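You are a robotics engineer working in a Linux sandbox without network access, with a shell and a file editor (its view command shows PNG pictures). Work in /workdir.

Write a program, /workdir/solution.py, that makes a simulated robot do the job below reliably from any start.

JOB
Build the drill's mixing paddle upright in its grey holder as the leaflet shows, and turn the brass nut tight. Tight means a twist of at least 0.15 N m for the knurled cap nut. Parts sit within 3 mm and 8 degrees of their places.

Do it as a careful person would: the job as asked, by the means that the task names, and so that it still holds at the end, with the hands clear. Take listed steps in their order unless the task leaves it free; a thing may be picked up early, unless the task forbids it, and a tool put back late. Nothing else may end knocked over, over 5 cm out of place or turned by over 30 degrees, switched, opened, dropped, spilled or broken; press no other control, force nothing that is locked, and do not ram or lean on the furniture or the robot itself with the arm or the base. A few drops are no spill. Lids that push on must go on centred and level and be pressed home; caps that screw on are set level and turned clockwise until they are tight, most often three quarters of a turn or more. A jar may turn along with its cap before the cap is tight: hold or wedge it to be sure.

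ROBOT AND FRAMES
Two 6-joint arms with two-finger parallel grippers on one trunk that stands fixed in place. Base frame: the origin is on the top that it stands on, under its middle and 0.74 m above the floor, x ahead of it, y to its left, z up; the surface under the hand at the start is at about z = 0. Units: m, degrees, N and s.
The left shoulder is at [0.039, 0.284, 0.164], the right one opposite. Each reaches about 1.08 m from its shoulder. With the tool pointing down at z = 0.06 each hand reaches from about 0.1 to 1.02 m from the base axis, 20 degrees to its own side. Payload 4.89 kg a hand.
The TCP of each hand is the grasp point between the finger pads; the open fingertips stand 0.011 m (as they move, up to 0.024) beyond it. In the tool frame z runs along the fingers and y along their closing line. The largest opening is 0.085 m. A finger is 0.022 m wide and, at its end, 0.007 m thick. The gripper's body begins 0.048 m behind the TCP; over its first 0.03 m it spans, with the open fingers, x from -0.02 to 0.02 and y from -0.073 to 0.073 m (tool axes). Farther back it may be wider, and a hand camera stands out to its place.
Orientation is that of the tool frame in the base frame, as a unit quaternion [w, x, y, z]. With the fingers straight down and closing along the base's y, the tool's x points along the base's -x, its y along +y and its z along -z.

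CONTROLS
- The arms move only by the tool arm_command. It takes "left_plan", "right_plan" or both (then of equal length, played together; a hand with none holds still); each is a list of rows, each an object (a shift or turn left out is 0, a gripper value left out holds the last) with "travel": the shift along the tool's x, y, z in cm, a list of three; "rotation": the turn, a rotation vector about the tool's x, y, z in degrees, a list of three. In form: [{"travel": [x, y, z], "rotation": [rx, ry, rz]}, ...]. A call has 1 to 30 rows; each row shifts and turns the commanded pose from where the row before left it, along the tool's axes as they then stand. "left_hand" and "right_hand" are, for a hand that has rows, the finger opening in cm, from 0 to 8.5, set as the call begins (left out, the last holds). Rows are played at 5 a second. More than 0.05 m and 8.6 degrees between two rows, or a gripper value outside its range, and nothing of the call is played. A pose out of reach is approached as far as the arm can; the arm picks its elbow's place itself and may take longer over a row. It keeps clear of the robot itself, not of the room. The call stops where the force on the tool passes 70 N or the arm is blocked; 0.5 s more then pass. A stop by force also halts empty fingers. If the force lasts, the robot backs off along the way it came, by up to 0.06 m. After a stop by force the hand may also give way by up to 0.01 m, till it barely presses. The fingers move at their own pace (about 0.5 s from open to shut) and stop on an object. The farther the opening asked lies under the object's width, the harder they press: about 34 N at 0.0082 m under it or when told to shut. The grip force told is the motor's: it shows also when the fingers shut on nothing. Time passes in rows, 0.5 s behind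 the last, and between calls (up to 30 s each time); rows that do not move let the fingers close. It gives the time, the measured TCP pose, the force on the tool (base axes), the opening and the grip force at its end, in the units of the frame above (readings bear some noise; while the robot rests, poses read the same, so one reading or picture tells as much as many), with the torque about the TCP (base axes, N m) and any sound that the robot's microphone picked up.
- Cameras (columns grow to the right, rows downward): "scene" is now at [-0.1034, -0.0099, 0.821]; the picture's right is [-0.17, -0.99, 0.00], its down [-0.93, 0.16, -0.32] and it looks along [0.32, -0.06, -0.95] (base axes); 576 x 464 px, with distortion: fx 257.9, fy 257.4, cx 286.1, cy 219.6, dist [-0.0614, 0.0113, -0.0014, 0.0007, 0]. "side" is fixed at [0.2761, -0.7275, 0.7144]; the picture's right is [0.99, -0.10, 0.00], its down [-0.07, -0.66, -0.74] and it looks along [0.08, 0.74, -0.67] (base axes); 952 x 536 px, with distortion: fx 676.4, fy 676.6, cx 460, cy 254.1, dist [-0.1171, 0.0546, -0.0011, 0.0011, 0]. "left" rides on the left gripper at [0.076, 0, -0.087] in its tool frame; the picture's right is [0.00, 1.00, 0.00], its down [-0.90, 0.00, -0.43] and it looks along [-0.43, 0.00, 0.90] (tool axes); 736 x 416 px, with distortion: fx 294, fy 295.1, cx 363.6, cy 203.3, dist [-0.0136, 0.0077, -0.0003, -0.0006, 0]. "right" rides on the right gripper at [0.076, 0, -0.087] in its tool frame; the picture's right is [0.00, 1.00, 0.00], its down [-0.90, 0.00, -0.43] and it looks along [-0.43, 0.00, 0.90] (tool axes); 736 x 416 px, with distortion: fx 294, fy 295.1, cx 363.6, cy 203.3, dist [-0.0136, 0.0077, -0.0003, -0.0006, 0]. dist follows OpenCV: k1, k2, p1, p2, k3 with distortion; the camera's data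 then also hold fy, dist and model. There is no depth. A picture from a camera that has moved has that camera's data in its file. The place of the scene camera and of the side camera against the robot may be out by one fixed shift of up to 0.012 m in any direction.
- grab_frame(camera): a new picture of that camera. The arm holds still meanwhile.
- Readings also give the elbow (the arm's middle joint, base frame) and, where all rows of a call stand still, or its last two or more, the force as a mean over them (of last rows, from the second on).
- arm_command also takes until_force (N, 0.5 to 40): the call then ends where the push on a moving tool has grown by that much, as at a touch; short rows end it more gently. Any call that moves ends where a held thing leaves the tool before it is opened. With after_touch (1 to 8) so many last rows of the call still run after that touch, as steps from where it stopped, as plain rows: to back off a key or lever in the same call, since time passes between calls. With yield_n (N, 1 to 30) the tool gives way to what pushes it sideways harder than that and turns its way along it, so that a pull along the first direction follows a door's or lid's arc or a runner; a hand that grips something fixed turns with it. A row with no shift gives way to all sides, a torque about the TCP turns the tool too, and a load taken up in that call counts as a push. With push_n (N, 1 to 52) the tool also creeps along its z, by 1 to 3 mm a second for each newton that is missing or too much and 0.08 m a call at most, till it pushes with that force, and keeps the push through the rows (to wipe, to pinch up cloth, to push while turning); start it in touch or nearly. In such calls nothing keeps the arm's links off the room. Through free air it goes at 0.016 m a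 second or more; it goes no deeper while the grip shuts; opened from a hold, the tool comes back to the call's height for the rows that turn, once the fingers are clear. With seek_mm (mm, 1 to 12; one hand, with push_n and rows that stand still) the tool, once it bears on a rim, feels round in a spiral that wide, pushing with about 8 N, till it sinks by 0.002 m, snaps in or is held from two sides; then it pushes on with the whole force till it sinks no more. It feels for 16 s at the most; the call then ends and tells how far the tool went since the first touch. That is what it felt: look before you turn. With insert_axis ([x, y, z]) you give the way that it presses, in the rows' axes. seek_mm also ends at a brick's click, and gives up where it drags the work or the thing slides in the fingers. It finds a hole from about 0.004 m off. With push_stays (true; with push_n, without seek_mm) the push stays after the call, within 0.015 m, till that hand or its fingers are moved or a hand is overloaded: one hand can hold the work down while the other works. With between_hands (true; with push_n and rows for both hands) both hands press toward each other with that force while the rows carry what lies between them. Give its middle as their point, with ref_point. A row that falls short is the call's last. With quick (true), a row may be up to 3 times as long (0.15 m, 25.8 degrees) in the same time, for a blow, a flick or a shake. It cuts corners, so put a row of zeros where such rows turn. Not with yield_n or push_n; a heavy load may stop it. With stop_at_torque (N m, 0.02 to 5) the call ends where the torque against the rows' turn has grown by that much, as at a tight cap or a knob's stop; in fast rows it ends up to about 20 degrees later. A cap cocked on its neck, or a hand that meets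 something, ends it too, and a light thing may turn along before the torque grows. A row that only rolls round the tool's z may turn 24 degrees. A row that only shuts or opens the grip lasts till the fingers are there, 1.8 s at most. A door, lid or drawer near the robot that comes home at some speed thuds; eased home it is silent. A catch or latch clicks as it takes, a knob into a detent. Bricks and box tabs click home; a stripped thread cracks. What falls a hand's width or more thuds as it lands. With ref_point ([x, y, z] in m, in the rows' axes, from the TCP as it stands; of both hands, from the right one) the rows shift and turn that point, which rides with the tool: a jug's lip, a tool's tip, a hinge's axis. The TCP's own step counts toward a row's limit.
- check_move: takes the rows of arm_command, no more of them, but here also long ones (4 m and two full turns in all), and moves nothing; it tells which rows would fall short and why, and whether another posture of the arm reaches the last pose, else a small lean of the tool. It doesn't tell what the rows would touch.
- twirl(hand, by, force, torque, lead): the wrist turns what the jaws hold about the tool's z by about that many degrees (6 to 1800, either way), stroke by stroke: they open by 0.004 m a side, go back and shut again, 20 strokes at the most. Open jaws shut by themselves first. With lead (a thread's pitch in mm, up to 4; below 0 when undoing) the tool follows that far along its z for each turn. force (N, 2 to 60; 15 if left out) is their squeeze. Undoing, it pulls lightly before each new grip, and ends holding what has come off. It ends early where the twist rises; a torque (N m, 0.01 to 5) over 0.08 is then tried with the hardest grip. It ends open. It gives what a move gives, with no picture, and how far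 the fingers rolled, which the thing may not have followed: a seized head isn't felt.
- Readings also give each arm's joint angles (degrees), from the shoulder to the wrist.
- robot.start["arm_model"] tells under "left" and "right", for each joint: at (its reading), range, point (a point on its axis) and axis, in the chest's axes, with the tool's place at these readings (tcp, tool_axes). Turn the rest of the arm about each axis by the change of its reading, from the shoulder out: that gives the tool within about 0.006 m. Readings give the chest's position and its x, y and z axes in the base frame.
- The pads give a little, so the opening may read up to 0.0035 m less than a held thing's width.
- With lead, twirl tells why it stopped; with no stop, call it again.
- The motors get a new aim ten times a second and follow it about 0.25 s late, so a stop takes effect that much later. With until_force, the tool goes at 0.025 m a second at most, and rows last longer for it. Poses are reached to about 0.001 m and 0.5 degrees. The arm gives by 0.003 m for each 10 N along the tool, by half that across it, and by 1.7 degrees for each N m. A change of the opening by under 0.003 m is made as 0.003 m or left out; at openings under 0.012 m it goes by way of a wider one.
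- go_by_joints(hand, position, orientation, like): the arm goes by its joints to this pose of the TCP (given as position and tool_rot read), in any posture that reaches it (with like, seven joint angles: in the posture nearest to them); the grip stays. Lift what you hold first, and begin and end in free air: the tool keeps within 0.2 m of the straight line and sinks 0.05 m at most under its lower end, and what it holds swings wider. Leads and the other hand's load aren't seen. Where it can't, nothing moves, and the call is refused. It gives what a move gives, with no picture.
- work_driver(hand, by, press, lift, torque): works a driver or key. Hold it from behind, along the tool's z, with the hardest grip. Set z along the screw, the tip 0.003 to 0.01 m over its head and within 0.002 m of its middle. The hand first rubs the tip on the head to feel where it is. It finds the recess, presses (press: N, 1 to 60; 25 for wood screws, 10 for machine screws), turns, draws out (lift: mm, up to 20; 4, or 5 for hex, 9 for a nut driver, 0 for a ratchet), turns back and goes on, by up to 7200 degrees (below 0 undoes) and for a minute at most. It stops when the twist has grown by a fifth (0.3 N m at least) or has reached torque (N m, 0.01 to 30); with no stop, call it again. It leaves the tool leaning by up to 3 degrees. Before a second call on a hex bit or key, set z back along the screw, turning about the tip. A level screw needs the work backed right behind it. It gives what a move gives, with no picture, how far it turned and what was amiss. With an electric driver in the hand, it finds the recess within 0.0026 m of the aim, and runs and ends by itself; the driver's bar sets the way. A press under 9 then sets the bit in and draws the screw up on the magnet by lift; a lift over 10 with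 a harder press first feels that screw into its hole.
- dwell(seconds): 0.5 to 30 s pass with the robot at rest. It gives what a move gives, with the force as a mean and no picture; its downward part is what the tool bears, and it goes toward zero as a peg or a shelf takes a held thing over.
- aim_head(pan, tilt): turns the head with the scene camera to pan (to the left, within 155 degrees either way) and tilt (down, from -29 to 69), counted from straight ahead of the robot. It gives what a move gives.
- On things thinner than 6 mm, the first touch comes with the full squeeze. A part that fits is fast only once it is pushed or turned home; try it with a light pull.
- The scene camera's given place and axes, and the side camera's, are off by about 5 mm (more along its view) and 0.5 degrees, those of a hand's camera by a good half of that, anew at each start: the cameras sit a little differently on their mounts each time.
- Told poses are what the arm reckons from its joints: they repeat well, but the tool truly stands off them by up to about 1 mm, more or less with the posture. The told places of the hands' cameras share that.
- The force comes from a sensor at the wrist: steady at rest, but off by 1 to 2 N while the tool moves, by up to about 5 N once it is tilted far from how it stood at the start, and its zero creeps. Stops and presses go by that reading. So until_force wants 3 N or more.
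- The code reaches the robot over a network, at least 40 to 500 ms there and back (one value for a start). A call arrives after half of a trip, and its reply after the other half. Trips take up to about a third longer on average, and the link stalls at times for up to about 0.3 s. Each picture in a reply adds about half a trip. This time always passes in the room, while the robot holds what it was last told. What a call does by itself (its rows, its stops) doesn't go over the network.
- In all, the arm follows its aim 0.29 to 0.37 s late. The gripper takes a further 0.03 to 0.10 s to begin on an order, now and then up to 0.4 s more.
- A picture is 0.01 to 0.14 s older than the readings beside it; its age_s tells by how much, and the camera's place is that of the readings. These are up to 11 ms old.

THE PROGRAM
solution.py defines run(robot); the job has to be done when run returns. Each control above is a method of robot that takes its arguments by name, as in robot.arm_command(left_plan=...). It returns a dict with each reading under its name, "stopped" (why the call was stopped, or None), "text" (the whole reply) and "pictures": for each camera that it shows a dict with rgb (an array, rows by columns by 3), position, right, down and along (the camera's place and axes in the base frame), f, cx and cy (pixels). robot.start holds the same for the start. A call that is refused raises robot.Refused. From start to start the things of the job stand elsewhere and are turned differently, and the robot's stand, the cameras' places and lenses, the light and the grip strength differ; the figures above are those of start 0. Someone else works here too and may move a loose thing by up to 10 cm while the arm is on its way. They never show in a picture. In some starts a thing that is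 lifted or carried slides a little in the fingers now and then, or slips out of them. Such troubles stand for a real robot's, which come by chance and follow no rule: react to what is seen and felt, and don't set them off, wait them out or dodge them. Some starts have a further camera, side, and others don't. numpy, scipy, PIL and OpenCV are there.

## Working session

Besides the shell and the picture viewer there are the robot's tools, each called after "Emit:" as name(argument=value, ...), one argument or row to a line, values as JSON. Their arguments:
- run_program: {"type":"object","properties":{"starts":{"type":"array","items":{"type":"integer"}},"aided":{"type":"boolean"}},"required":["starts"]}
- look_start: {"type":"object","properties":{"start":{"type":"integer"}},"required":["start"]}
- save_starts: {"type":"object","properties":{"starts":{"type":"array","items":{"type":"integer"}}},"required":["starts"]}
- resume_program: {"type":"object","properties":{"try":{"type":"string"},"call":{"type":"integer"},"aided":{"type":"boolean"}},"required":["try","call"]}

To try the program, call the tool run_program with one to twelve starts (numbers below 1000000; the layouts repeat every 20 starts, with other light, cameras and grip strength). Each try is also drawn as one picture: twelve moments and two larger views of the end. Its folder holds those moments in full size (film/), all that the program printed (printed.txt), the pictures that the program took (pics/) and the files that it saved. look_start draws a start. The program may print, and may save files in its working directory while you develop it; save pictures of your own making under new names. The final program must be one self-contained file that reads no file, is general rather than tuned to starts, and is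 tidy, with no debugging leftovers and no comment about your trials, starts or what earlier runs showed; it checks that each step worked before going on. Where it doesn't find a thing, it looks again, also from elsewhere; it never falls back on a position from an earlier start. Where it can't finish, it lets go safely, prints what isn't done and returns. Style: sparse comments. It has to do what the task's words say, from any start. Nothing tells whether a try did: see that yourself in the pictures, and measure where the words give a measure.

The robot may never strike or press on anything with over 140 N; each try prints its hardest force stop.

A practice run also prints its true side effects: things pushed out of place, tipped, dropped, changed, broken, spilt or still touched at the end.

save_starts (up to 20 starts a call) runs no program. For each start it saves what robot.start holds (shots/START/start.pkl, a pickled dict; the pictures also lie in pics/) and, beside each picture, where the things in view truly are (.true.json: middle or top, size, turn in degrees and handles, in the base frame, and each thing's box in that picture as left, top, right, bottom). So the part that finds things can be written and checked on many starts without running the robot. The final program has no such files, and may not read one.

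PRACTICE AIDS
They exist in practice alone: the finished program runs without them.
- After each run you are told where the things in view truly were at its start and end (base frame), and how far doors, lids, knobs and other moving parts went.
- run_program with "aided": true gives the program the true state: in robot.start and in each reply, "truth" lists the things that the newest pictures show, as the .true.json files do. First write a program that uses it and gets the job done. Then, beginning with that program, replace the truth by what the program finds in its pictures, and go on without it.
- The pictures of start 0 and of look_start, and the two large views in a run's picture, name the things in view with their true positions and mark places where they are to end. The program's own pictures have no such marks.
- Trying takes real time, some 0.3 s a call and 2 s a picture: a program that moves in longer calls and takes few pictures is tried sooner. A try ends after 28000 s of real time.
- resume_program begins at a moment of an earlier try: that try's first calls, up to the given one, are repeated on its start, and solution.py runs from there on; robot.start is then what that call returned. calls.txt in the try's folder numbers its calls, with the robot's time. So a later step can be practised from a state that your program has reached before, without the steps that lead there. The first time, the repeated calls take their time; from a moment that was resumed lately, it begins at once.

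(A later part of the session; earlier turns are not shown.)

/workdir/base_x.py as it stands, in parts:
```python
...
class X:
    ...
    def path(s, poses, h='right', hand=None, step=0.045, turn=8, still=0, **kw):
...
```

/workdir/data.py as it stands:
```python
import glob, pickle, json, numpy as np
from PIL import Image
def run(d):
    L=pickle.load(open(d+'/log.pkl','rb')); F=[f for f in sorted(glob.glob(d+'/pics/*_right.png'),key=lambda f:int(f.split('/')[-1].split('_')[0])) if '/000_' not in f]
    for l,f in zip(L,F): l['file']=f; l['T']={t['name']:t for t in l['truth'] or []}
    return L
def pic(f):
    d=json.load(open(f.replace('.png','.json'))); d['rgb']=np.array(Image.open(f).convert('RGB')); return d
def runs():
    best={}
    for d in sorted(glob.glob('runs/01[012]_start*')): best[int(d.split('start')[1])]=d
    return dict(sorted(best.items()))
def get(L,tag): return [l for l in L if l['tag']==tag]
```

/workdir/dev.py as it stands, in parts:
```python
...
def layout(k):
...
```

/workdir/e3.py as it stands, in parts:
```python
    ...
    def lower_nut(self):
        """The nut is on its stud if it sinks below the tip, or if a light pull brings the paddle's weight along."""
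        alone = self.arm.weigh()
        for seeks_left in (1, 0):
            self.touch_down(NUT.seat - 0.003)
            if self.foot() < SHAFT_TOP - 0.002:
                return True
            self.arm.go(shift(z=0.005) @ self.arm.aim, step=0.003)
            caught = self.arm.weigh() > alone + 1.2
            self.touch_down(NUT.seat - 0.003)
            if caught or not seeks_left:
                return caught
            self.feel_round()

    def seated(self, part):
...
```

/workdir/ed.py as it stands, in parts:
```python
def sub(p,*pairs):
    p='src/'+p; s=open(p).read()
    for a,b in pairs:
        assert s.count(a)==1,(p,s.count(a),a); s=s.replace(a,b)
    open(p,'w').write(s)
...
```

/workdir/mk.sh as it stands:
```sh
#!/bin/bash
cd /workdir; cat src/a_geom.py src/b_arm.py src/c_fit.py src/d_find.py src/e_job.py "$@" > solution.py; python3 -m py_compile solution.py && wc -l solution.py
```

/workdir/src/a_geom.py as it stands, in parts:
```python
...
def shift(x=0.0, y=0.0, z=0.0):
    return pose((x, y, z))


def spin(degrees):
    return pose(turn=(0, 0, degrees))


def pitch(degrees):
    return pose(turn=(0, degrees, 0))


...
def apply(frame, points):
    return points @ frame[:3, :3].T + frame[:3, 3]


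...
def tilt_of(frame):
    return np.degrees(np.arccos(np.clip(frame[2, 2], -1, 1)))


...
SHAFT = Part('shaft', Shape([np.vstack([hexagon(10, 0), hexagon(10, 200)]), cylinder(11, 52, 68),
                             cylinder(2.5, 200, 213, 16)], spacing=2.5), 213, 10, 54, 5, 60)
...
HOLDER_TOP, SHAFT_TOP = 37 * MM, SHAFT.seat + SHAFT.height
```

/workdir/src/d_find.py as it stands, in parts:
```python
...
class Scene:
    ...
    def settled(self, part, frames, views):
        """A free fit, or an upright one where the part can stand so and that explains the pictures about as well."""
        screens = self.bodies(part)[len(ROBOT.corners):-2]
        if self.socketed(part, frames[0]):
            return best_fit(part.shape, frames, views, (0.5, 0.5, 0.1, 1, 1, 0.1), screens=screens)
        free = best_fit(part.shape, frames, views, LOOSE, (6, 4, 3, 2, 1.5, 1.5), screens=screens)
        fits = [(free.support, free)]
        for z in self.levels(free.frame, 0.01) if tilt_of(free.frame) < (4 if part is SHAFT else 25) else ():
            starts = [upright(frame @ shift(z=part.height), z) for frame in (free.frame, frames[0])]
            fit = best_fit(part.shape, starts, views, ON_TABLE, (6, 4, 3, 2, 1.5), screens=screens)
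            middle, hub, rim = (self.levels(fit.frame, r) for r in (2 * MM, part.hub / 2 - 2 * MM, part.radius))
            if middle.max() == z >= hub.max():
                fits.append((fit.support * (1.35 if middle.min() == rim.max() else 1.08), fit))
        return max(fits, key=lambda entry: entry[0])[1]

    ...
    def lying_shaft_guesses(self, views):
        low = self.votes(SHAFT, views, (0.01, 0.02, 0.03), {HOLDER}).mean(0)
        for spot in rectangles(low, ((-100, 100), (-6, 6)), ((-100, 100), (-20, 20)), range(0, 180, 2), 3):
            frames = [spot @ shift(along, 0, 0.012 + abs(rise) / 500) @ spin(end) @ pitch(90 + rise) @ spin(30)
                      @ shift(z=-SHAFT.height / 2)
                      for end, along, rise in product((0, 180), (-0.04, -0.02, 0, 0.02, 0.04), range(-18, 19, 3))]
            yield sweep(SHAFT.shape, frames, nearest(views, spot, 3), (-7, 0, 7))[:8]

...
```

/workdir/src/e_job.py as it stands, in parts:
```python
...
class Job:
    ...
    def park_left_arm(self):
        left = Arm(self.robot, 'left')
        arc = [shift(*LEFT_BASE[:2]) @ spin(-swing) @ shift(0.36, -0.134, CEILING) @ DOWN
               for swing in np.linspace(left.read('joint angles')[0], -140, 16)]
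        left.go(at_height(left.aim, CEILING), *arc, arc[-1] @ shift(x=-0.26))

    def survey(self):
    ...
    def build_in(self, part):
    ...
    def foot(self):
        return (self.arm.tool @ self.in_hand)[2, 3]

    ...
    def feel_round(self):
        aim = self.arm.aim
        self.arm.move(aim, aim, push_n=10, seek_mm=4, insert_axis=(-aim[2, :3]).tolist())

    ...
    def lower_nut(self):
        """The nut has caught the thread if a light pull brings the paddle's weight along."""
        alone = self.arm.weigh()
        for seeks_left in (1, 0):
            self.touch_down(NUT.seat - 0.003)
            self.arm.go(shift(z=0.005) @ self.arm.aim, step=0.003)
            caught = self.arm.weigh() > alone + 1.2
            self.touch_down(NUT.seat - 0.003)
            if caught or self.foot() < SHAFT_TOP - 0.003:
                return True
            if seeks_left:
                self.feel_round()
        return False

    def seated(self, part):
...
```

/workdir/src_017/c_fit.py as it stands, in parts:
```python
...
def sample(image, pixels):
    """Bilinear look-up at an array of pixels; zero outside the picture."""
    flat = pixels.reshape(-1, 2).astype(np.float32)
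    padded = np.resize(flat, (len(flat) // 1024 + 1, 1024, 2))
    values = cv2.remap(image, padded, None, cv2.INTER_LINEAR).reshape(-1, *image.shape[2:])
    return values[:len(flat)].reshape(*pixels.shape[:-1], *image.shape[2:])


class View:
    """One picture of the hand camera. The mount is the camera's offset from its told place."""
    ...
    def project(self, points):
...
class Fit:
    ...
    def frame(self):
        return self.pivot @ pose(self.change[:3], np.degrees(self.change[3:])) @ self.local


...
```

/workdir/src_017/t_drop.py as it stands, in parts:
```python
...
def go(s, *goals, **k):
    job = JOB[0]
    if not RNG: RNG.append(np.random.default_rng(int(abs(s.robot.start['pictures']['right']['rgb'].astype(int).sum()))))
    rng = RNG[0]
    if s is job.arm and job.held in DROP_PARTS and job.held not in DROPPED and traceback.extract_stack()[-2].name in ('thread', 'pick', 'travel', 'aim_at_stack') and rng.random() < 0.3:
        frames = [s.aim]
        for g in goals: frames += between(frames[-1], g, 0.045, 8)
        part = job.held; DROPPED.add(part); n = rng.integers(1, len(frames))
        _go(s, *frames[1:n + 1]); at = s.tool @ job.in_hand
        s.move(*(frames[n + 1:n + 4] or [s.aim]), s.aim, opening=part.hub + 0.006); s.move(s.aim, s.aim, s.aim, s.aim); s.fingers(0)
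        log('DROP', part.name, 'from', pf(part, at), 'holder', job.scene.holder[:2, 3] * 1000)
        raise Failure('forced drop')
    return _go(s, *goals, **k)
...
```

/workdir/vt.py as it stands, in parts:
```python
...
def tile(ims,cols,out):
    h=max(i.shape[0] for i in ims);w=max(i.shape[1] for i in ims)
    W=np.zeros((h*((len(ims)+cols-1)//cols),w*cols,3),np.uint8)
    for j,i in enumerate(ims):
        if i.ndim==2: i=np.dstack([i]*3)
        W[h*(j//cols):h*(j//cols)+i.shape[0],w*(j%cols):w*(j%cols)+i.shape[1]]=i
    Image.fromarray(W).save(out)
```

Emit:
run_program(
  starts=[23,24,25,26,27,28,29,30,31,32,36,37],
)

```text
start 23: the program ran to its end; ended at 456 s after 233 calls; force stops 0; side effects: none; picture: runs/018_start23/film.png
truly, at the start (base frame, m): paddle holder middle [0.195, -0.188, 0.019], turned -91.0 degrees; paddle shaft middle [0.225, -0.03, 0.114], turned -90.0 degrees; splash guard middle [0.249, 0.231, 0.017], turned -178.0 degrees; long spacer middle [0.23, 0.045, 0.031], turned -90.0 degrees; six-blade turbine middle [0.109, 0.276, 0.012], turned -175.0 degrees; short spacer middle [0.162, -0.022, 0.018], turned 179.0 degrees; three-blade propeller middle [0.105, 0.077, 0.02], turned -70.0 degrees; knurled cap nut middle [0.079, -0.106, 0.009], turned 99.0 degrees; paddle leaflet middle [0.458, 0.088, 0.133], turned -97.0 degrees
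truly, at the end (base frame, m): paddle holder middle [0.194, -0.188, 0.019], turned -91.0 degrees; paddle shaft middle [0.195, -0.187, 0.111], turned -90.0 degrees; splash guard middle [0.195, -0.188, 0.084], turned -177.0 degrees; long spacer middle [0.195, -0.187, 0.118], turned -83.0 degrees; six-blade turbine middle [0.194, -0.187, 0.152], turned 149.0 degrees; short spacer middle [0.194, -0.187, 0.174], turned -154.0 degrees; three-blade propeller middle [0.194, -0.191, 0.196], turned -91.0 degrees; knurled cap nut middle [0.194, -0.187, 0.218], turned 107.0 degrees; paddle parts board middle [0.17, 0.075, 0.02], turned -90.0 degrees; paddle leaflet middle [0.458, 0.088, 0.133], turned -97.0 degrees
The paddle is built and its nut is tight.

start 24: the program ran to its end; ended at 482 s after 234 calls; force stops 0; side effects: none; picture: runs/018_start24/film.png
truly, at the start (base frame, m): paddle holder middle [0.179, -0.195, 0.019], turned -72.0 degrees; paddle shaft middle [0.225, -0.03, 0.114], turned -90.0 degrees; splash guard middle [0.203, 0.212, 0.019], turned 146.0 degrees; long spacer middle [0.23, 0.045, 0.031], turned -90.0 degrees; six-blade turbine middle [0.041, 0.177, 0.012], turned -147.0 degrees; short spacer middle [0.105, 0.015, 0.018], turned -174.0 degrees; three-blade propeller middle [0.177, 0.086, 0.02], turned 104.0 degrees; knurled cap nut middle [0.171, 0.002, 0.017], turned 100.0 degrees; paddle leaflet middle [0.456, 0.052, 0.133], turned -102.0 degrees
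truly, at the end (base frame, m): paddle holder middle [0.179, -0.195, 0.019], turned -72.0 degrees; paddle shaft middle [0.179, -0.195, 0.111], turned -72.0 degrees; splash guard middle [0.178, -0.195, 0.084], turned 147.0 degrees; long spacer middle [0.179, -0.195, 0.118], turned -80.0 degrees; six-blade turbine middle [0.178, -0.195, 0.152], turned -133.0 degrees; short spacer middle [0.179, -0.195, 0.174], turned -145.0 degrees; three-blade propeller middle [0.181, -0.193, 0.196], turned 48.0 degrees; knurled cap nut middle [0.179, -0.195, 0.218], turned -154.0 degrees; paddle parts board middle [0.17, 0.075, 0.02], turned -90.0 degrees; paddle leaflet middle [0.456, 0.052, 0.133], turned -102.0 degrees
The paddle is built and its nut is tight.

start 25: the program ran to its end; ended at 473 s after 240 calls; force stops 0; side effects: none; picture: runs/018_start25/film.png
truly, at the start (base frame, m): paddle holder middle [0.145, -0.183, 0.019], turned 19.0 degrees; paddle shaft middle [0.225, -0.03, 0.114], turned -90.0 degrees; splash guard middle [0.254, 0.143, 0.019], turned 93.0 degrees; long spacer middle [0.248, 0.02, 0.031], turned -54.0 degrees; six-blade turbine middle [0.066, 0.27, 0.012], turned 133.0 degrees; short spacer middle [0.111, -0.102, 0.01], turned 163.0 degrees; three-blade propeller middle [0.131, 0.07, 0.02], turned 100.0 degrees; knurled cap nut middle [0.093, 0.017, 0.017], turned -18.0 degrees; paddle leaflet middle [0.459, 0.066, 0.133], turned -97.0 degrees
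truly, at the end (base frame, m): paddle holder middle [0.145, -0.183, 0.019], turned 19.0 degrees; paddle shaft middle [0.145, -0.182, 0.111], turned -100.0 degrees; splash guard middle [0.146, -0.182, 0.084], turned 98.0 degrees; long spacer middle [0.145, -0.182, 0.118], turned -64.0 degrees; six-blade turbine middle [0.145, -0.182, 0.152], turned 139.0 degrees; short spacer middle [0.145, -0.182, 0.174], turned 139.0 degrees; three-blade propeller middle [0.143, -0.18, 0.196], turned 140.0 degrees; knurled cap nut middle [0.145, -0.182, 0.218], turned -148.0 degrees; paddle parts board middle [0.17, 0.075, 0.02], turned -90.0 degrees; paddle leaflet middle [0.459, 0.066, 0.133], turned -97.0 degrees
The paddle is built and its nut is tight.

start 26: the program ran to its end; ended at 457 s after 241 calls; force stops 0; side effects: none; picture: runs/018_start26/film.png
truly, at the start (base frame, m): paddle holder middle [0.158, -0.178, 0.019], turned -132.0 degrees; paddle shaft middle [0.225, -0.03, 0.114], turned -90.0 degrees; splash guard middle [0.253, 0.221, 0.018], turned 59.0 degrees; long spacer middle [0.256, 0.019, 0.031], turned 38.0 degrees; six-blade turbine middle [0.058, 0.154, 0.018], turned -159.0 degrees; short spacer middle [0.167, -0.021, 0.018], turned 113.0 degrees; three-blade propeller middle [0.19, 0.061, 0.02], turned -108.0 degrees; knurled cap nut middle [0.113, -0.079, 0.009], turned -130.0 degrees; paddle leaflet middle [0.442, 0.043, 0.133], turned -90.0 degrees
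truly, at the end (base frame, m): paddle holder middle [0.158, -0.178, 0.019], turned -132.0 degrees; paddle shaft middle [0.158, -0.178, 0.111], turned -71.0 degrees; splash guard middle [0.158, -0.178, 0.084], turned 67.0 degrees; long spacer middle [0.158, -0.178, 0.118], turned 33.0 degrees; six-blade turbine middle [0.158, -0.178, 0.152], turned -131.0 degrees; short spacer middle [0.158, -0.178, 0.174], turned 144.0 degrees; three-blade propeller middle [0.156, -0.18, 0.196], turned -131.0 degrees; knurled cap nut middle [0.158, -0.177, 0.218], turned -170.0 degrees; paddle parts board middle [0.17, 0.075, 0.02], turned -90.0 degrees; paddle leaflet middle [0.442, 0.043, 0.133], turned -90.0 degrees
The paddle is built and its nut is tight.

start 27: the program ran to its end; ended at 440 s after 238 calls; force stops 0; side effects: none; picture: runs/018_start27/film.png
truly, at the start (base frame, m): paddle holder middle [0.198, -0.061, 0.019], turned 150.0 degrees; paddle shaft middle [0.225, 0.07, 0.114], turned -90.0 degrees; splash guard middle [0.249, 0.225, 0.019], turned 101.0 degrees; long spacer middle [0.306, 0.117, 0.023], turned 136.0 degrees; six-blade turbine middle [0.193, 0.331, 0.017], turned -155.0 degrees; short spacer middle [0.165, 0.145, 0.018], turned -90.0 degrees; three-blade propeller middle [0.105, 0.177, 0.02], turned -70.0 degrees; knurled cap nut middle [0.168, 0.101, 0.017], turned -58.0 degrees; paddle leaflet middle [0.446, 0.192, 0.133], turned -90.0 degrees; paddle parts board middle [0.17, 0.175, 0.02], turned -90.0 degrees
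truly, at the end (base frame, m): paddle holder middle [0.198, -0.061, 0.019], turned 150.0 degrees; paddle shaft middle [0.198, -0.061, 0.111], turned -89.0 degrees; splash guard middle [0.198, -0.061, 0.084], turned 95.0 degrees; long spacer middle [0.198, -0.061, 0.118], turned 130.0 degrees; six-blade turbine middle [0.198, -0.061, 0.152], turned 150.0 degrees; short spacer middle [0.198, -0.061, 0.174], turned -103.0 degrees; three-blade propeller middle [0.198, -0.064, 0.196], turned -89.0 degrees; knurled cap nut middle [0.198, -0.061, 0.218], turned -117.0 degrees; paddle parts board middle [0.17, 0.175, 0.02], turned -90.0 degrees; paddle leaflet middle [0.446, 0.192, 0.133], turned -90.0 degrees
The paddle is built and its nut is tight.

start 28: the program ran to its end; ended at 493 s after 242 calls; force stops 0; side effects: none; picture: runs/018_start28/film.png
truly, at the start (base frame, m): paddle holder middle [0.19, -0.189, 0.019], turned 100.0 degrees; paddle shaft middle [0.225, -0.03, 0.114], turned -90.0 degrees; splash guard middle [0.21, 0.268, 0.011], turned 2.0 degrees; long spacer middle [0.23, 0.045, 0.031], turned -90.0 degrees; six-blade turbine middle [0.057, 0.154, 0.017], turned 161.0 degrees; short spacer middle [0.167, -0.013, 0.018], turned -91.0 degrees; three-blade propeller middle [0.105, 0.077, 0.02], turned -70.0 degrees; knurled cap nut middle [0.14, 0.023, 0.017], turned 5.0 degrees; paddle leaflet middle [0.454, 0.023, 0.133], turned -95.0 degrees
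truly, at the end (base frame, m): paddle holder middle [0.19, -0.189, 0.019], turned 100.0 degrees; paddle shaft middle [0.19, -0.189, 0.111], turned -80.0 degrees; splash guard middle [0.19, -0.188, 0.084], turned -8.0 degrees; long spacer middle [0.19, -0.189, 0.118], turned -89.0 degrees; six-blade turbine middle [0.19, -0.188, 0.152], turned 160.0 degrees; short spacer middle [0.19, -0.188, 0.174], turned -72.0 degrees; three-blade propeller middle [0.193, -0.19, 0.196], turned -20.0 degrees; knurled cap nut middle [0.19, -0.189, 0.218], turned 4.0 degrees; paddle leaflet middle [0.454, 0.023, 0.133], turned -95.0 degrees; paddle parts board middle [0.17, 0.075, 0.02], turned -90.0 degrees
The paddle is built and its nut is tight.

start 29: the program ran to its end; ended at 457 s after 239 calls; force stops 0; side effects: none; picture: runs/018_start29/film.png
truly, at the start (base frame, m): paddle holder middle [0.141, -0.137, 0.019], turned 42.0 degrees; paddle shaft middle [0.225, 0.02, 0.114], turned -90.0 degrees; splash guard middle [0.211, 0.257, 0.019], turned 15.0 degrees; long spacer middle [0.23, 0.095, 0.031], turned -90.0 degrees; six-blade turbine middle [0.061, 0.275, 0.017], turned 171.0 degrees; short spacer middle [0.159, -0.009, 0.018], turned 131.0 degrees; three-blade propeller middle [0.148, 0.124, 0.02], turned -105.0 degrees; knurled cap nut middle [0.166, 0.04, 0.017], turned -164.0 degrees; paddle leaflet middle [0.412, 0.11, 0.133], turned -91.0 degrees; paddle parts board middle [0.17, 0.125, 0.02], turned -90.0 degrees
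truly, at the end (base frame, m): paddle holder middle [0.141, -0.137, 0.019], turned 42.0 degrees; paddle shaft middle [0.141, -0.137, 0.111], turned -77.0 degrees; splash guard middle [0.142, -0.137, 0.084], turned 1.0 degrees; long spacer middle [0.141, -0.137, 0.118], turned -84.0 degrees; six-blade turbine middle [0.142, -0.137, 0.152], turned 162.0 degrees; short spacer middle [0.141, -0.137, 0.174], turned 140.0 degrees; three-blade propeller middle [0.142, -0.14, 0.196], turned -77.0 degrees; knurled cap nut middle [0.141, -0.137, 0.218], turned 109.0 degrees; paddle parts board middle [0.17, 0.125, 0.02], turned -90.0 degrees; paddle leaflet middle [0.412, 0.11, 0.133], turned -91.0 degrees
The paddle is built and its nut is tight.

start 30: the program ran to its end; ended at 501 s after 236 calls; force stops 0; side effects: none; picture: runs/018_start30/film.png
truly, at the start (base frame, m): paddle holder middle [0.194, -0.179, 0.019], turned -106.0 degrees; paddle shaft middle [0.225, -0.03, 0.114], turned -90.0 degrees; splash guard middle [0.243, 0.146, 0.019], turned -11.0 degrees; long spacer middle [0.23, 0.045, 0.031], turned -90.0 degrees; six-blade turbine middle [0.101, 0.243, 0.012], turned -126.0 degrees; short spacer middle [0.165, 0.045, 0.018], turned -90.0 degrees; three-blade propeller middle [0.105, 0.077, 0.02], turned -70.0 degrees; knurled cap nut middle [0.143, -0.009, 0.017], turned 70.0 degrees; paddle leaflet middle [0.439, 0.074, 0.133], turned -84.0 degrees
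truly, at the end (base frame, m): paddle holder middle [0.194, -0.179, 0.019], turned -106.0 degrees; paddle shaft middle [0.194, -0.179, 0.111], turned -104.0 degrees; splash guard middle [0.194, -0.179, 0.084], turned -9.0 degrees; long spacer middle [0.194, -0.179, 0.118], turned -87.0 degrees; six-blade turbine middle [0.194, -0.179, 0.152], turned -106.0 degrees; short spacer middle [0.194, -0.179, 0.174], turned -93.0 degrees; three-blade propeller middle [0.193, -0.182, 0.196], turned -105.0 degrees; knurled cap nut middle [0.194, -0.179, 0.218], turned 103.0 degrees; paddle parts board middle [0.17, 0.075, 0.02], turned -90.0 degrees; paddle leaflet middle [0.439, 0.074, 0.133], turned -84.0 degrees
The paddle is built and its nut is tight.

start 31: the program ran to its end; ended at 552 s after 254 calls; force stops 0; side effects: none; picture: runs/018_start31/film.png
truly, at the start (base frame, m): paddle holder middle [0.19, -0.182, 0.019], turned -101.0 degrees; paddle shaft middle [0.225, -0.03, 0.114], turned -90.0 degrees; splash guard middle [0.238, 0.202, 0.019], turned -123.0 degrees; long spacer middle [0.234, 0.017, 0.031], turned -178.0 degrees; six-blade turbine middle [0.058, 0.183, 0.018], turned -175.0 degrees; short spacer middle [0.163, -0.007, 0.018], turned -138.0 degrees; three-blade propeller middle [0.121, 0.088, 0.02], turned -153.0 degrees; knurled cap nut middle [0.081, -0.156, 0.009], turned -42.0 degrees; paddle leaflet middle [0.454, 0.034, 0.133], turned -93.0 degrees
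truly, at the end (base frame, m): paddle holder middle [0.19, -0.182, 0.019], turned -101.0 degrees; paddle shaft middle [0.19, -0.183, 0.111], turned -100.0 degrees; splash guard middle [0.19, -0.183, 0.084], turned -111.0 degrees; long spacer middle [0.19, -0.183, 0.118], turned 124.0 degrees; six-blade turbine middle [0.19, -0.183, 0.152], turned -161.0 degrees; short spacer middle [0.19, -0.183, 0.174], turned -166.0 degrees; three-blade propeller middle [0.189, -0.186, 0.196], turned -101.0 degrees; knurled cap nut middle [0.19, -0.183, 0.218], turned -112.0 degrees; paddle leaflet middle [0.454, 0.034, 0.133], turned -93.0 degrees; paddle parts board middle [0.17, 0.075, 0.02], turned -90.0 degrees
turbine: the fingers missed the turbine; trying again
The paddle is built and its nut is tight.

start 32: the program ran to its end; ended at 447 s after 232 calls; force stops 0; side effects: none; picture: runs/018_start32/film.png
truly, at the start (base frame, m): paddle holder middle [0.208, -0.154, 0.019], turned -117.0 degrees; paddle shaft middle [0.225, -0.03, 0.114], turned -90.0 degrees; splash guard middle [0.236, 0.173, 0.019], turned -120.0 degrees; long spacer middle [0.223, 0.018, 0.031], turned 85.0 degrees; six-blade turbine middle [0.098, 0.198, 0.02], turned 93.0 degrees; short spacer middle [0.123, -0.148, 0.01], turned -6.0 degrees; three-blade propeller middle [0.105, 0.077, 0.02], turned -70.0 degrees; knurled cap nut middle [0.103, 0.019, 0.017], turned 26.0 degrees; paddle leaflet middle [0.455, 0.053, 0.133], turned -79.0 degrees
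truly, at the end (base frame, m): paddle holder middle [0.208, -0.154, 0.019], turned -117.0 degrees; paddle shaft middle [0.208, -0.154, 0.111], turned -115.0 degrees; splash guard middle [0.208, -0.153, 0.084], turned -111.0 degrees; long spacer middle [0.208, -0.154, 0.118], turned 28.0 degrees; six-blade turbine middle [0.208, -0.154, 0.152], turned 63.0 degrees; short spacer middle [0.208, -0.154, 0.174], turned 90.0 degrees; three-blade propeller middle [0.206, -0.157, 0.196], turned -116.0 degrees; knurled cap nut middle [0.208, -0.154, 0.218], turned 49.0 degrees; paddle leaflet middle [0.455, 0.053, 0.133], turned -79.0 degrees; paddle parts board middle [0.17, 0.075, 0.02], turned -90.0 degrees
The paddle is built and its nut is tight.

start 36: the program ran to its end; ended at 485 s after 254 calls; force stops 0; side effects: none; picture: runs/018_start36/film.png
truly, at the start (base frame, m): paddle holder middle [0.167, -0.164, 0.019], turned 10.0 degrees; paddle shaft middle [0.225, -0.03, 0.114], turned -90.0 degrees; splash guard middle [0.221, 0.223, 0.018], turned -107.0 degrees; long spacer middle [0.23, 0.045, 0.031], turned -90.0 degrees; six-blade turbine middle [0.09, 0.224, 0.018], turned -50.0 degrees; short spacer middle [0.08, -0.136, 0.01], turned -82.0 degrees; three-blade propeller middle [0.105, 0.077, 0.02], turned -70.0 degrees; knurled cap nut middle [0.149, -0.031, 0.017], turned -69.0 degrees; paddle leaflet middle [0.411, 0.091, 0.133], turned -89.0 degrees
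truly, at the end (base frame, m): paddle holder middle [0.167, -0.164, 0.019], turned 10.0 degrees; paddle shaft middle [0.167, -0.164, 0.111], turned -110.0 degrees; splash guard middle [0.167, -0.164, 0.084], turned -104.0 degrees; long spacer middle [0.168, -0.164, 0.118], turned -78.0 degrees; six-blade turbine middle [0.167, -0.164, 0.152], turned -51.0 degrees; short spacer middle [0.167, -0.164, 0.174], turned -9.0 degrees; three-blade propeller middle [0.166, -0.167, 0.196], turned -110.0 degrees; knurled cap nut middle [0.167, -0.164, 0.218], turned -40.0 degrees; paddle parts board middle [0.17, 0.075, 0.02], turned -90.0 degrees; paddle leaflet middle [0.411, 0.091, 0.133], turned -89.0 degrees
propeller: the fingers missed the propeller; trying again
The paddle is built and its nut is tight.

start 37: the program ran to its end; ended at 487 s after 239 calls; force stops 0; side effects: none; picture: runs/018_start37/film.png
truly, at the start (base frame, m): paddle holder middle [0.214, -0.171, 0.019], turned 58.0 degrees; paddle shaft middle [0.225, -0.03, 0.114], turned -90.0 degrees; splash guard middle [0.247, 0.236, 0.017], turned -5.0 degrees; long spacer middle [0.299, 0.015, 0.023], turned -169.0 degrees; six-blade turbine middle [0.067, 0.26, 0.012], turned -56.0 degrees; short spacer middle [0.165, 0.045, 0.018], turned -90.0 degrees; three-blade propeller middle [0.105, 0.077, 0.02], turned -70.0 degrees; knurled cap nut middle [0.152, -0.026, 0.017], turned -63.0 degrees; paddle leaflet middle [0.432, 0.029, 0.133], turned -87.0 degrees
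truly, at the end (base frame, m): paddle holder middle [0.214, -0.171, 0.019], turned 58.0 degrees; paddle shaft middle [0.214, -0.171, 0.111], turned -119.0 degrees; splash guard middle [0.214, -0.171, 0.084], turned -10.0 degrees; long spacer middle [0.214, -0.171, 0.118], turned -171.0 degrees; six-blade turbine middle [0.214, -0.171, 0.152], turned -62.0 degrees; short spacer middle [0.214, -0.171, 0.174], turned -91.0 degrees; three-blade propeller middle [0.216, -0.174, 0.196], turned -60.0 degrees; knurled cap nut middle [0.214, -0.171, 0.218], turned -18.0 degrees; paddle leaflet middle [0.432, 0.029, 0.133], turned -87.0 degrees; paddle parts board middle [0.17, 0.075, 0.02], turned -90.0 degrees
The paddle is built and its nut is tight.
```

```bash
cd /workdir && cp -r src src_018 && python3 ev.py 018 | tr '\n' '~' | sed 's/~    weigh/ w/g' | tr '~' '\n' | cut -c1-200; grep -h "twirl" runs/018_start23/log.txt runs/018_start37/log.txt | cut -c1-420; cat runs/018_start37/printed.txt; ls runs/018_start37
```

```text
start23: weigh 0.90 w 3.50
start24: weigh 0.10 w 3.20
start25: slid short spacer 0.48 [-2.1  0.3  3.3] [-0.7  0.1 -0. ]
    slid cap nut 0.58 [ 0.6  0.5 -0.5] [-0.   6.6  0. ] w -0.20 w 2.60
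start26: seek turbine #123 w -0.40 w 3.50
start27: weigh 0.40 w 2.60
start28: weigh 0.60 w 3.20
start29: slid turbine 0.49 [-1.8  0.5  1.5] [ 0.1  2.5 -9.4] w 0.20 w 3.60
start30: slid turbine 0.64 [-0.2  0.2 -1. ] [-0.  -0.4  6.8] w 0.80 w 3.30
start31: slid splash guard 0.62 [ 0.9 -0.1  3.7] [ 0.4 -0.3 -0. ]
    turbine: the fingers missed the turbine; trying again
    track turbine lost
    search turbine  True c [ 29.2 249.2  12. ] yaw 49.1 tilt 0.0 | 
    slid turbine 0.63 [-0.3  0.1 -0.2] [ 0.  -0.1 11.8] w 1.20 w 4.00
start32: slid short spacer 0.56 [-2.5 -0.4  3.4] [-0.9 -1.  -0. ] w 0.30 w 2.70
start36: slid short spacer 0.54 [-1.3 -0.5  3.1] [-1.8 -3.2 -0. ]
    seek short spacer #148
    propeller: the fingers missed the propeller; trying again
    track propeller lost
    search propeller  True c [133.2  29.8  20. ] yaw 50.2 tilt 0.0 |  w 0.50 w 2.90
start37: weigh 0.20 w 2.40
   #210 t315 twirl {'hand': 'right', 'by': 720, 'force': 15, 'torque': 0.25, 'lead': 0.8} [ 194.2 -187.1  241.7] tilt 1.3 yaw 49.9 F [-0.2, -0.8, -0.4] M [0.09, -0.02, -0.01] op 0.0384 fingers rolled: 720.0 strokes: 6
   #211 t368 twirl {'hand': 'right', 'by': 720, 'force': 15, 'torque': 0.25, 'lead': 0.8} [ 193.5 -186.7  239.5] tilt 1.9 yaw 50.0 F [0.0, -0.8, -0.5] M [0.12, 0.0, 0.0] op 0.0384 fingers rolled: 720.0 strokes: 6
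   #212 t429 twirl {'hand': 'right', 'by': 720, 'force': 15, 'torque': 0.25, 'lead': 0.8} [ 194.  -187.   236.7] tilt 1.8 yaw 53.6 F [0.1, -0.6, -0.1] M [0.09, 0.02, -0.02] op 0.0384 fingers rolled: 710.0 strokes: 7 stopped: the twist at the wrist rose to the torque asked for
   #214 t336 twirl {'hand': 'right', 'by': 720, 'force': 15, 'torque': 0.25, 'lead': 0.8} [ 214.6 -171.3  241. ] tilt 1.5 yaw 50.8 F [0.2, -0.2, 0.2] M [0.01, 0.04, 0.0] op 0.0385 fingers rolled: 720.0 strokes: 6
   #215 t387 twirl {'hand': 'right', 'by': 720, 'force': 15, 'torque': 0.25, 'lead': 0.8} [ 214.1 -172.7  238.3] tilt 2.2 yaw 50.8 F [-0.2, 0.3, 0.3] M [-0.05, -0.02, -0.01] op 0.0385 fingers rolled: 720.0 strokes: 6
   #216 t446 twirl {'hand': 'right', 'by': 720, 'force': 15, 'torque': 0.25, 'lead': 0.8} [ 213.5 -171.5  235.6] tilt 2.4 yaw 51.7 F [0.2, 0.4, 0.4] M [-0.07, 0.03, -0.01] op 0.0385 fingers rolled: 720.0 strokes: 7
   #217 t459 twirl {'hand': 'right', 'by': 720, 'force': 15, 'torque': 0.25, 'lead': 0.8} [ 213.7 -171.4  235.7] tilt 2.1 yaw 41.4 F [0.1, 0.5, 0.0] M [-0.08, 0.02, 0.0] op 0.0388 fingers rolled: 1.0 strokes: 2 stopped: the twist at the wrist rose to the torque asked for
The paddle is built and its nut is tight.
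calls.txt
film
film.png
log.pkl
log.txt
pics
printed.txt
solution.py
```

View /workdir/runs/018_start37/film.png

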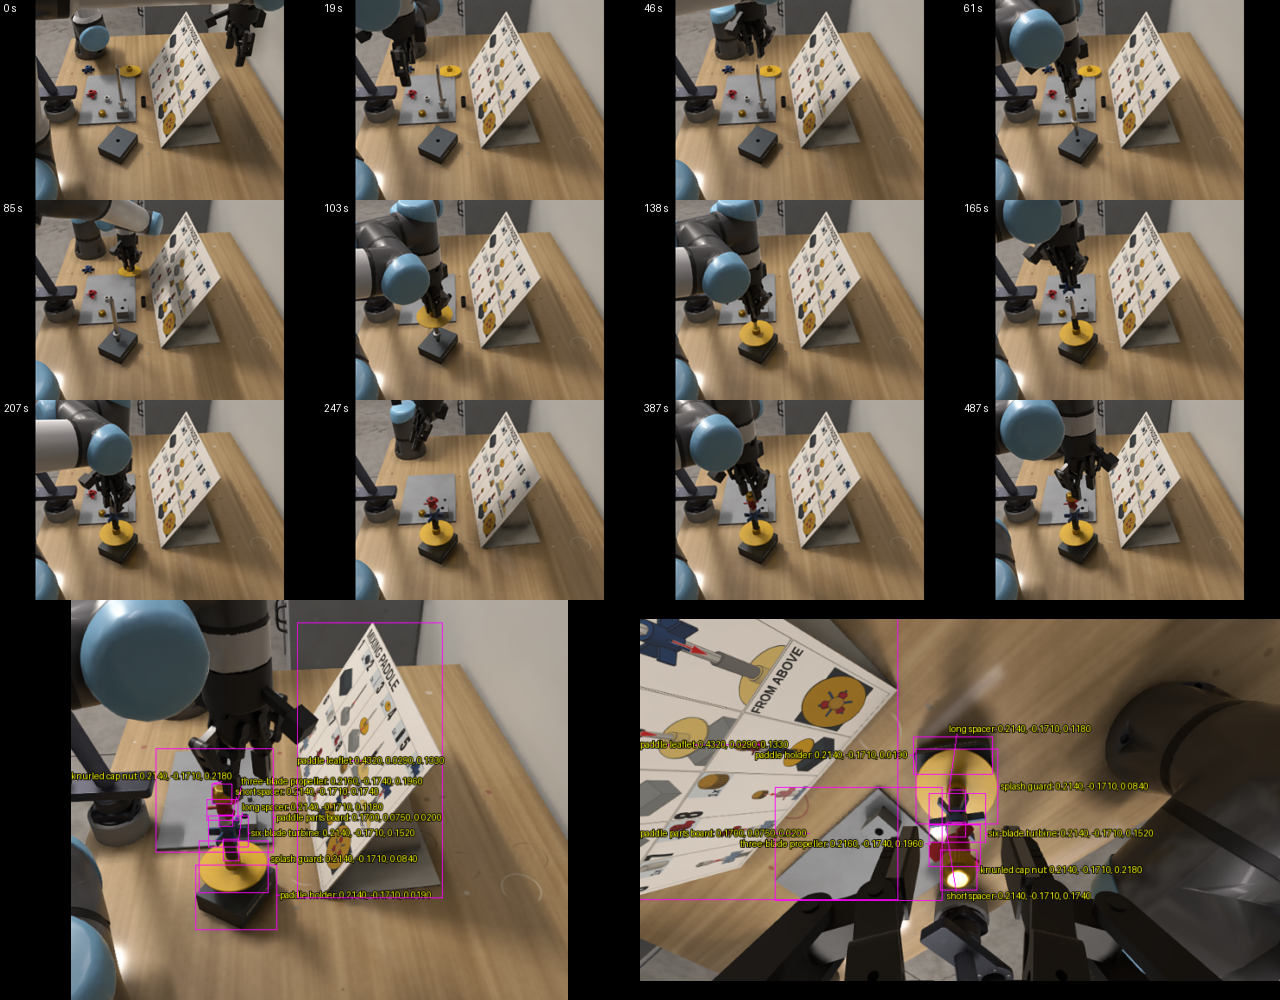

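```bash
cd /workdir && cat > t27.py <<'EOF'
from dev import *
import json,glob
ims=[]
for k in range(20):
    s=layout(k); best=None
    u,v=np.meshgrid(np.linspace(0.21,-0.21,380),np.linspace(1,0,260))
    P=apply(s.leaflet,np.dstack([0.135*v,u,0.265*v]))
    for cam in ('scene','left','right','side'):
        f=f'shots/{k}/pics/000_{cam}.png'
        if not os.path.exists(f): continue
        V=View(data.pic(f),shift(5,5,5),0.08,np.eye(4)); px=V.project(P)
        if cam=='scene': best=sample(V.rgb,px)
    ims.append(np.clip(best,0,255).astype(np.uint8))
tile(ims,4,'v/a.png')
EOF
python3 t27.py
```

```text
(no output)
```

View /workdir/v/a.png

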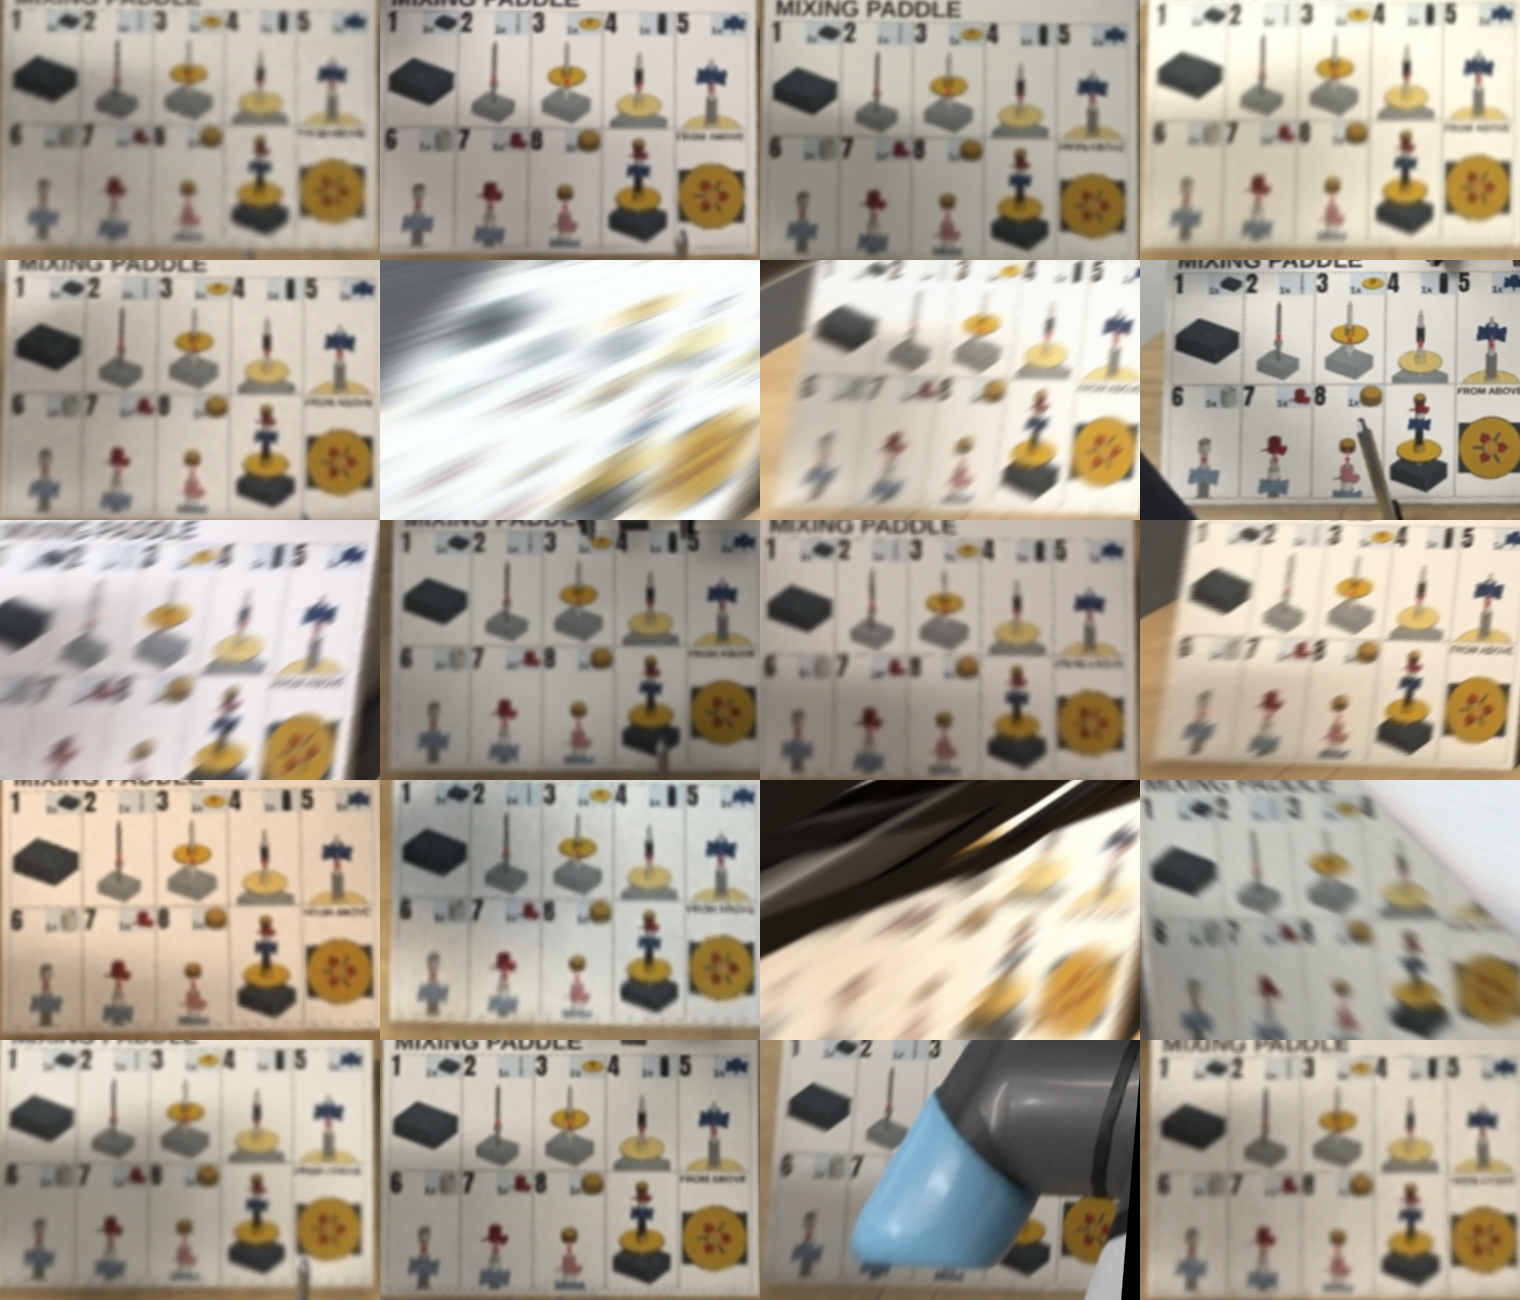

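```bash
cd /workdir && cat > e5.py <<'EOF'
from ed import *
sub('e_job.py', ("""            if caught or self.foot() < SHAFT_TOP - 0.003:
                return True
            if seeks_left:
                self.feel_round()
        return False
""", """            if caught or not seeks_left:
                return caught
            self.feel_round()
"""))
sub('d_find.py', ("""        fits = [(free.support, free)]
""", """        if part is SHAFT and tilt_of(free.frame) > 45:  # the pads will roll it so that its flats face them
            free.local = spin(np.degrees(np.arctan2(-free.frame[2, 0], free.frame[2, 1])))
        fits = [(free.support, free)]
"""), (" @ pitch(90 + rise) @ spin(30)\n", " @ pitch(90 + rise) @ spin(90)\n"))
EOF
python3 e5.py; cat > src/t_shaft.py <<'EOF'
DROP_PARTS = [SHAFT]
def short(s):
    s.park_left_arm(); s.survey(); s.build_in(SHAFT)
Job.run = short
EOF
sed -i 's/rng.random() < 0.3/rng.random() < 0.4/' src/t_drop.py; ./mk.sh src/t_dev.py src/t_drop.py src/t_shaft.py
```

```text
1367 solution.py
```

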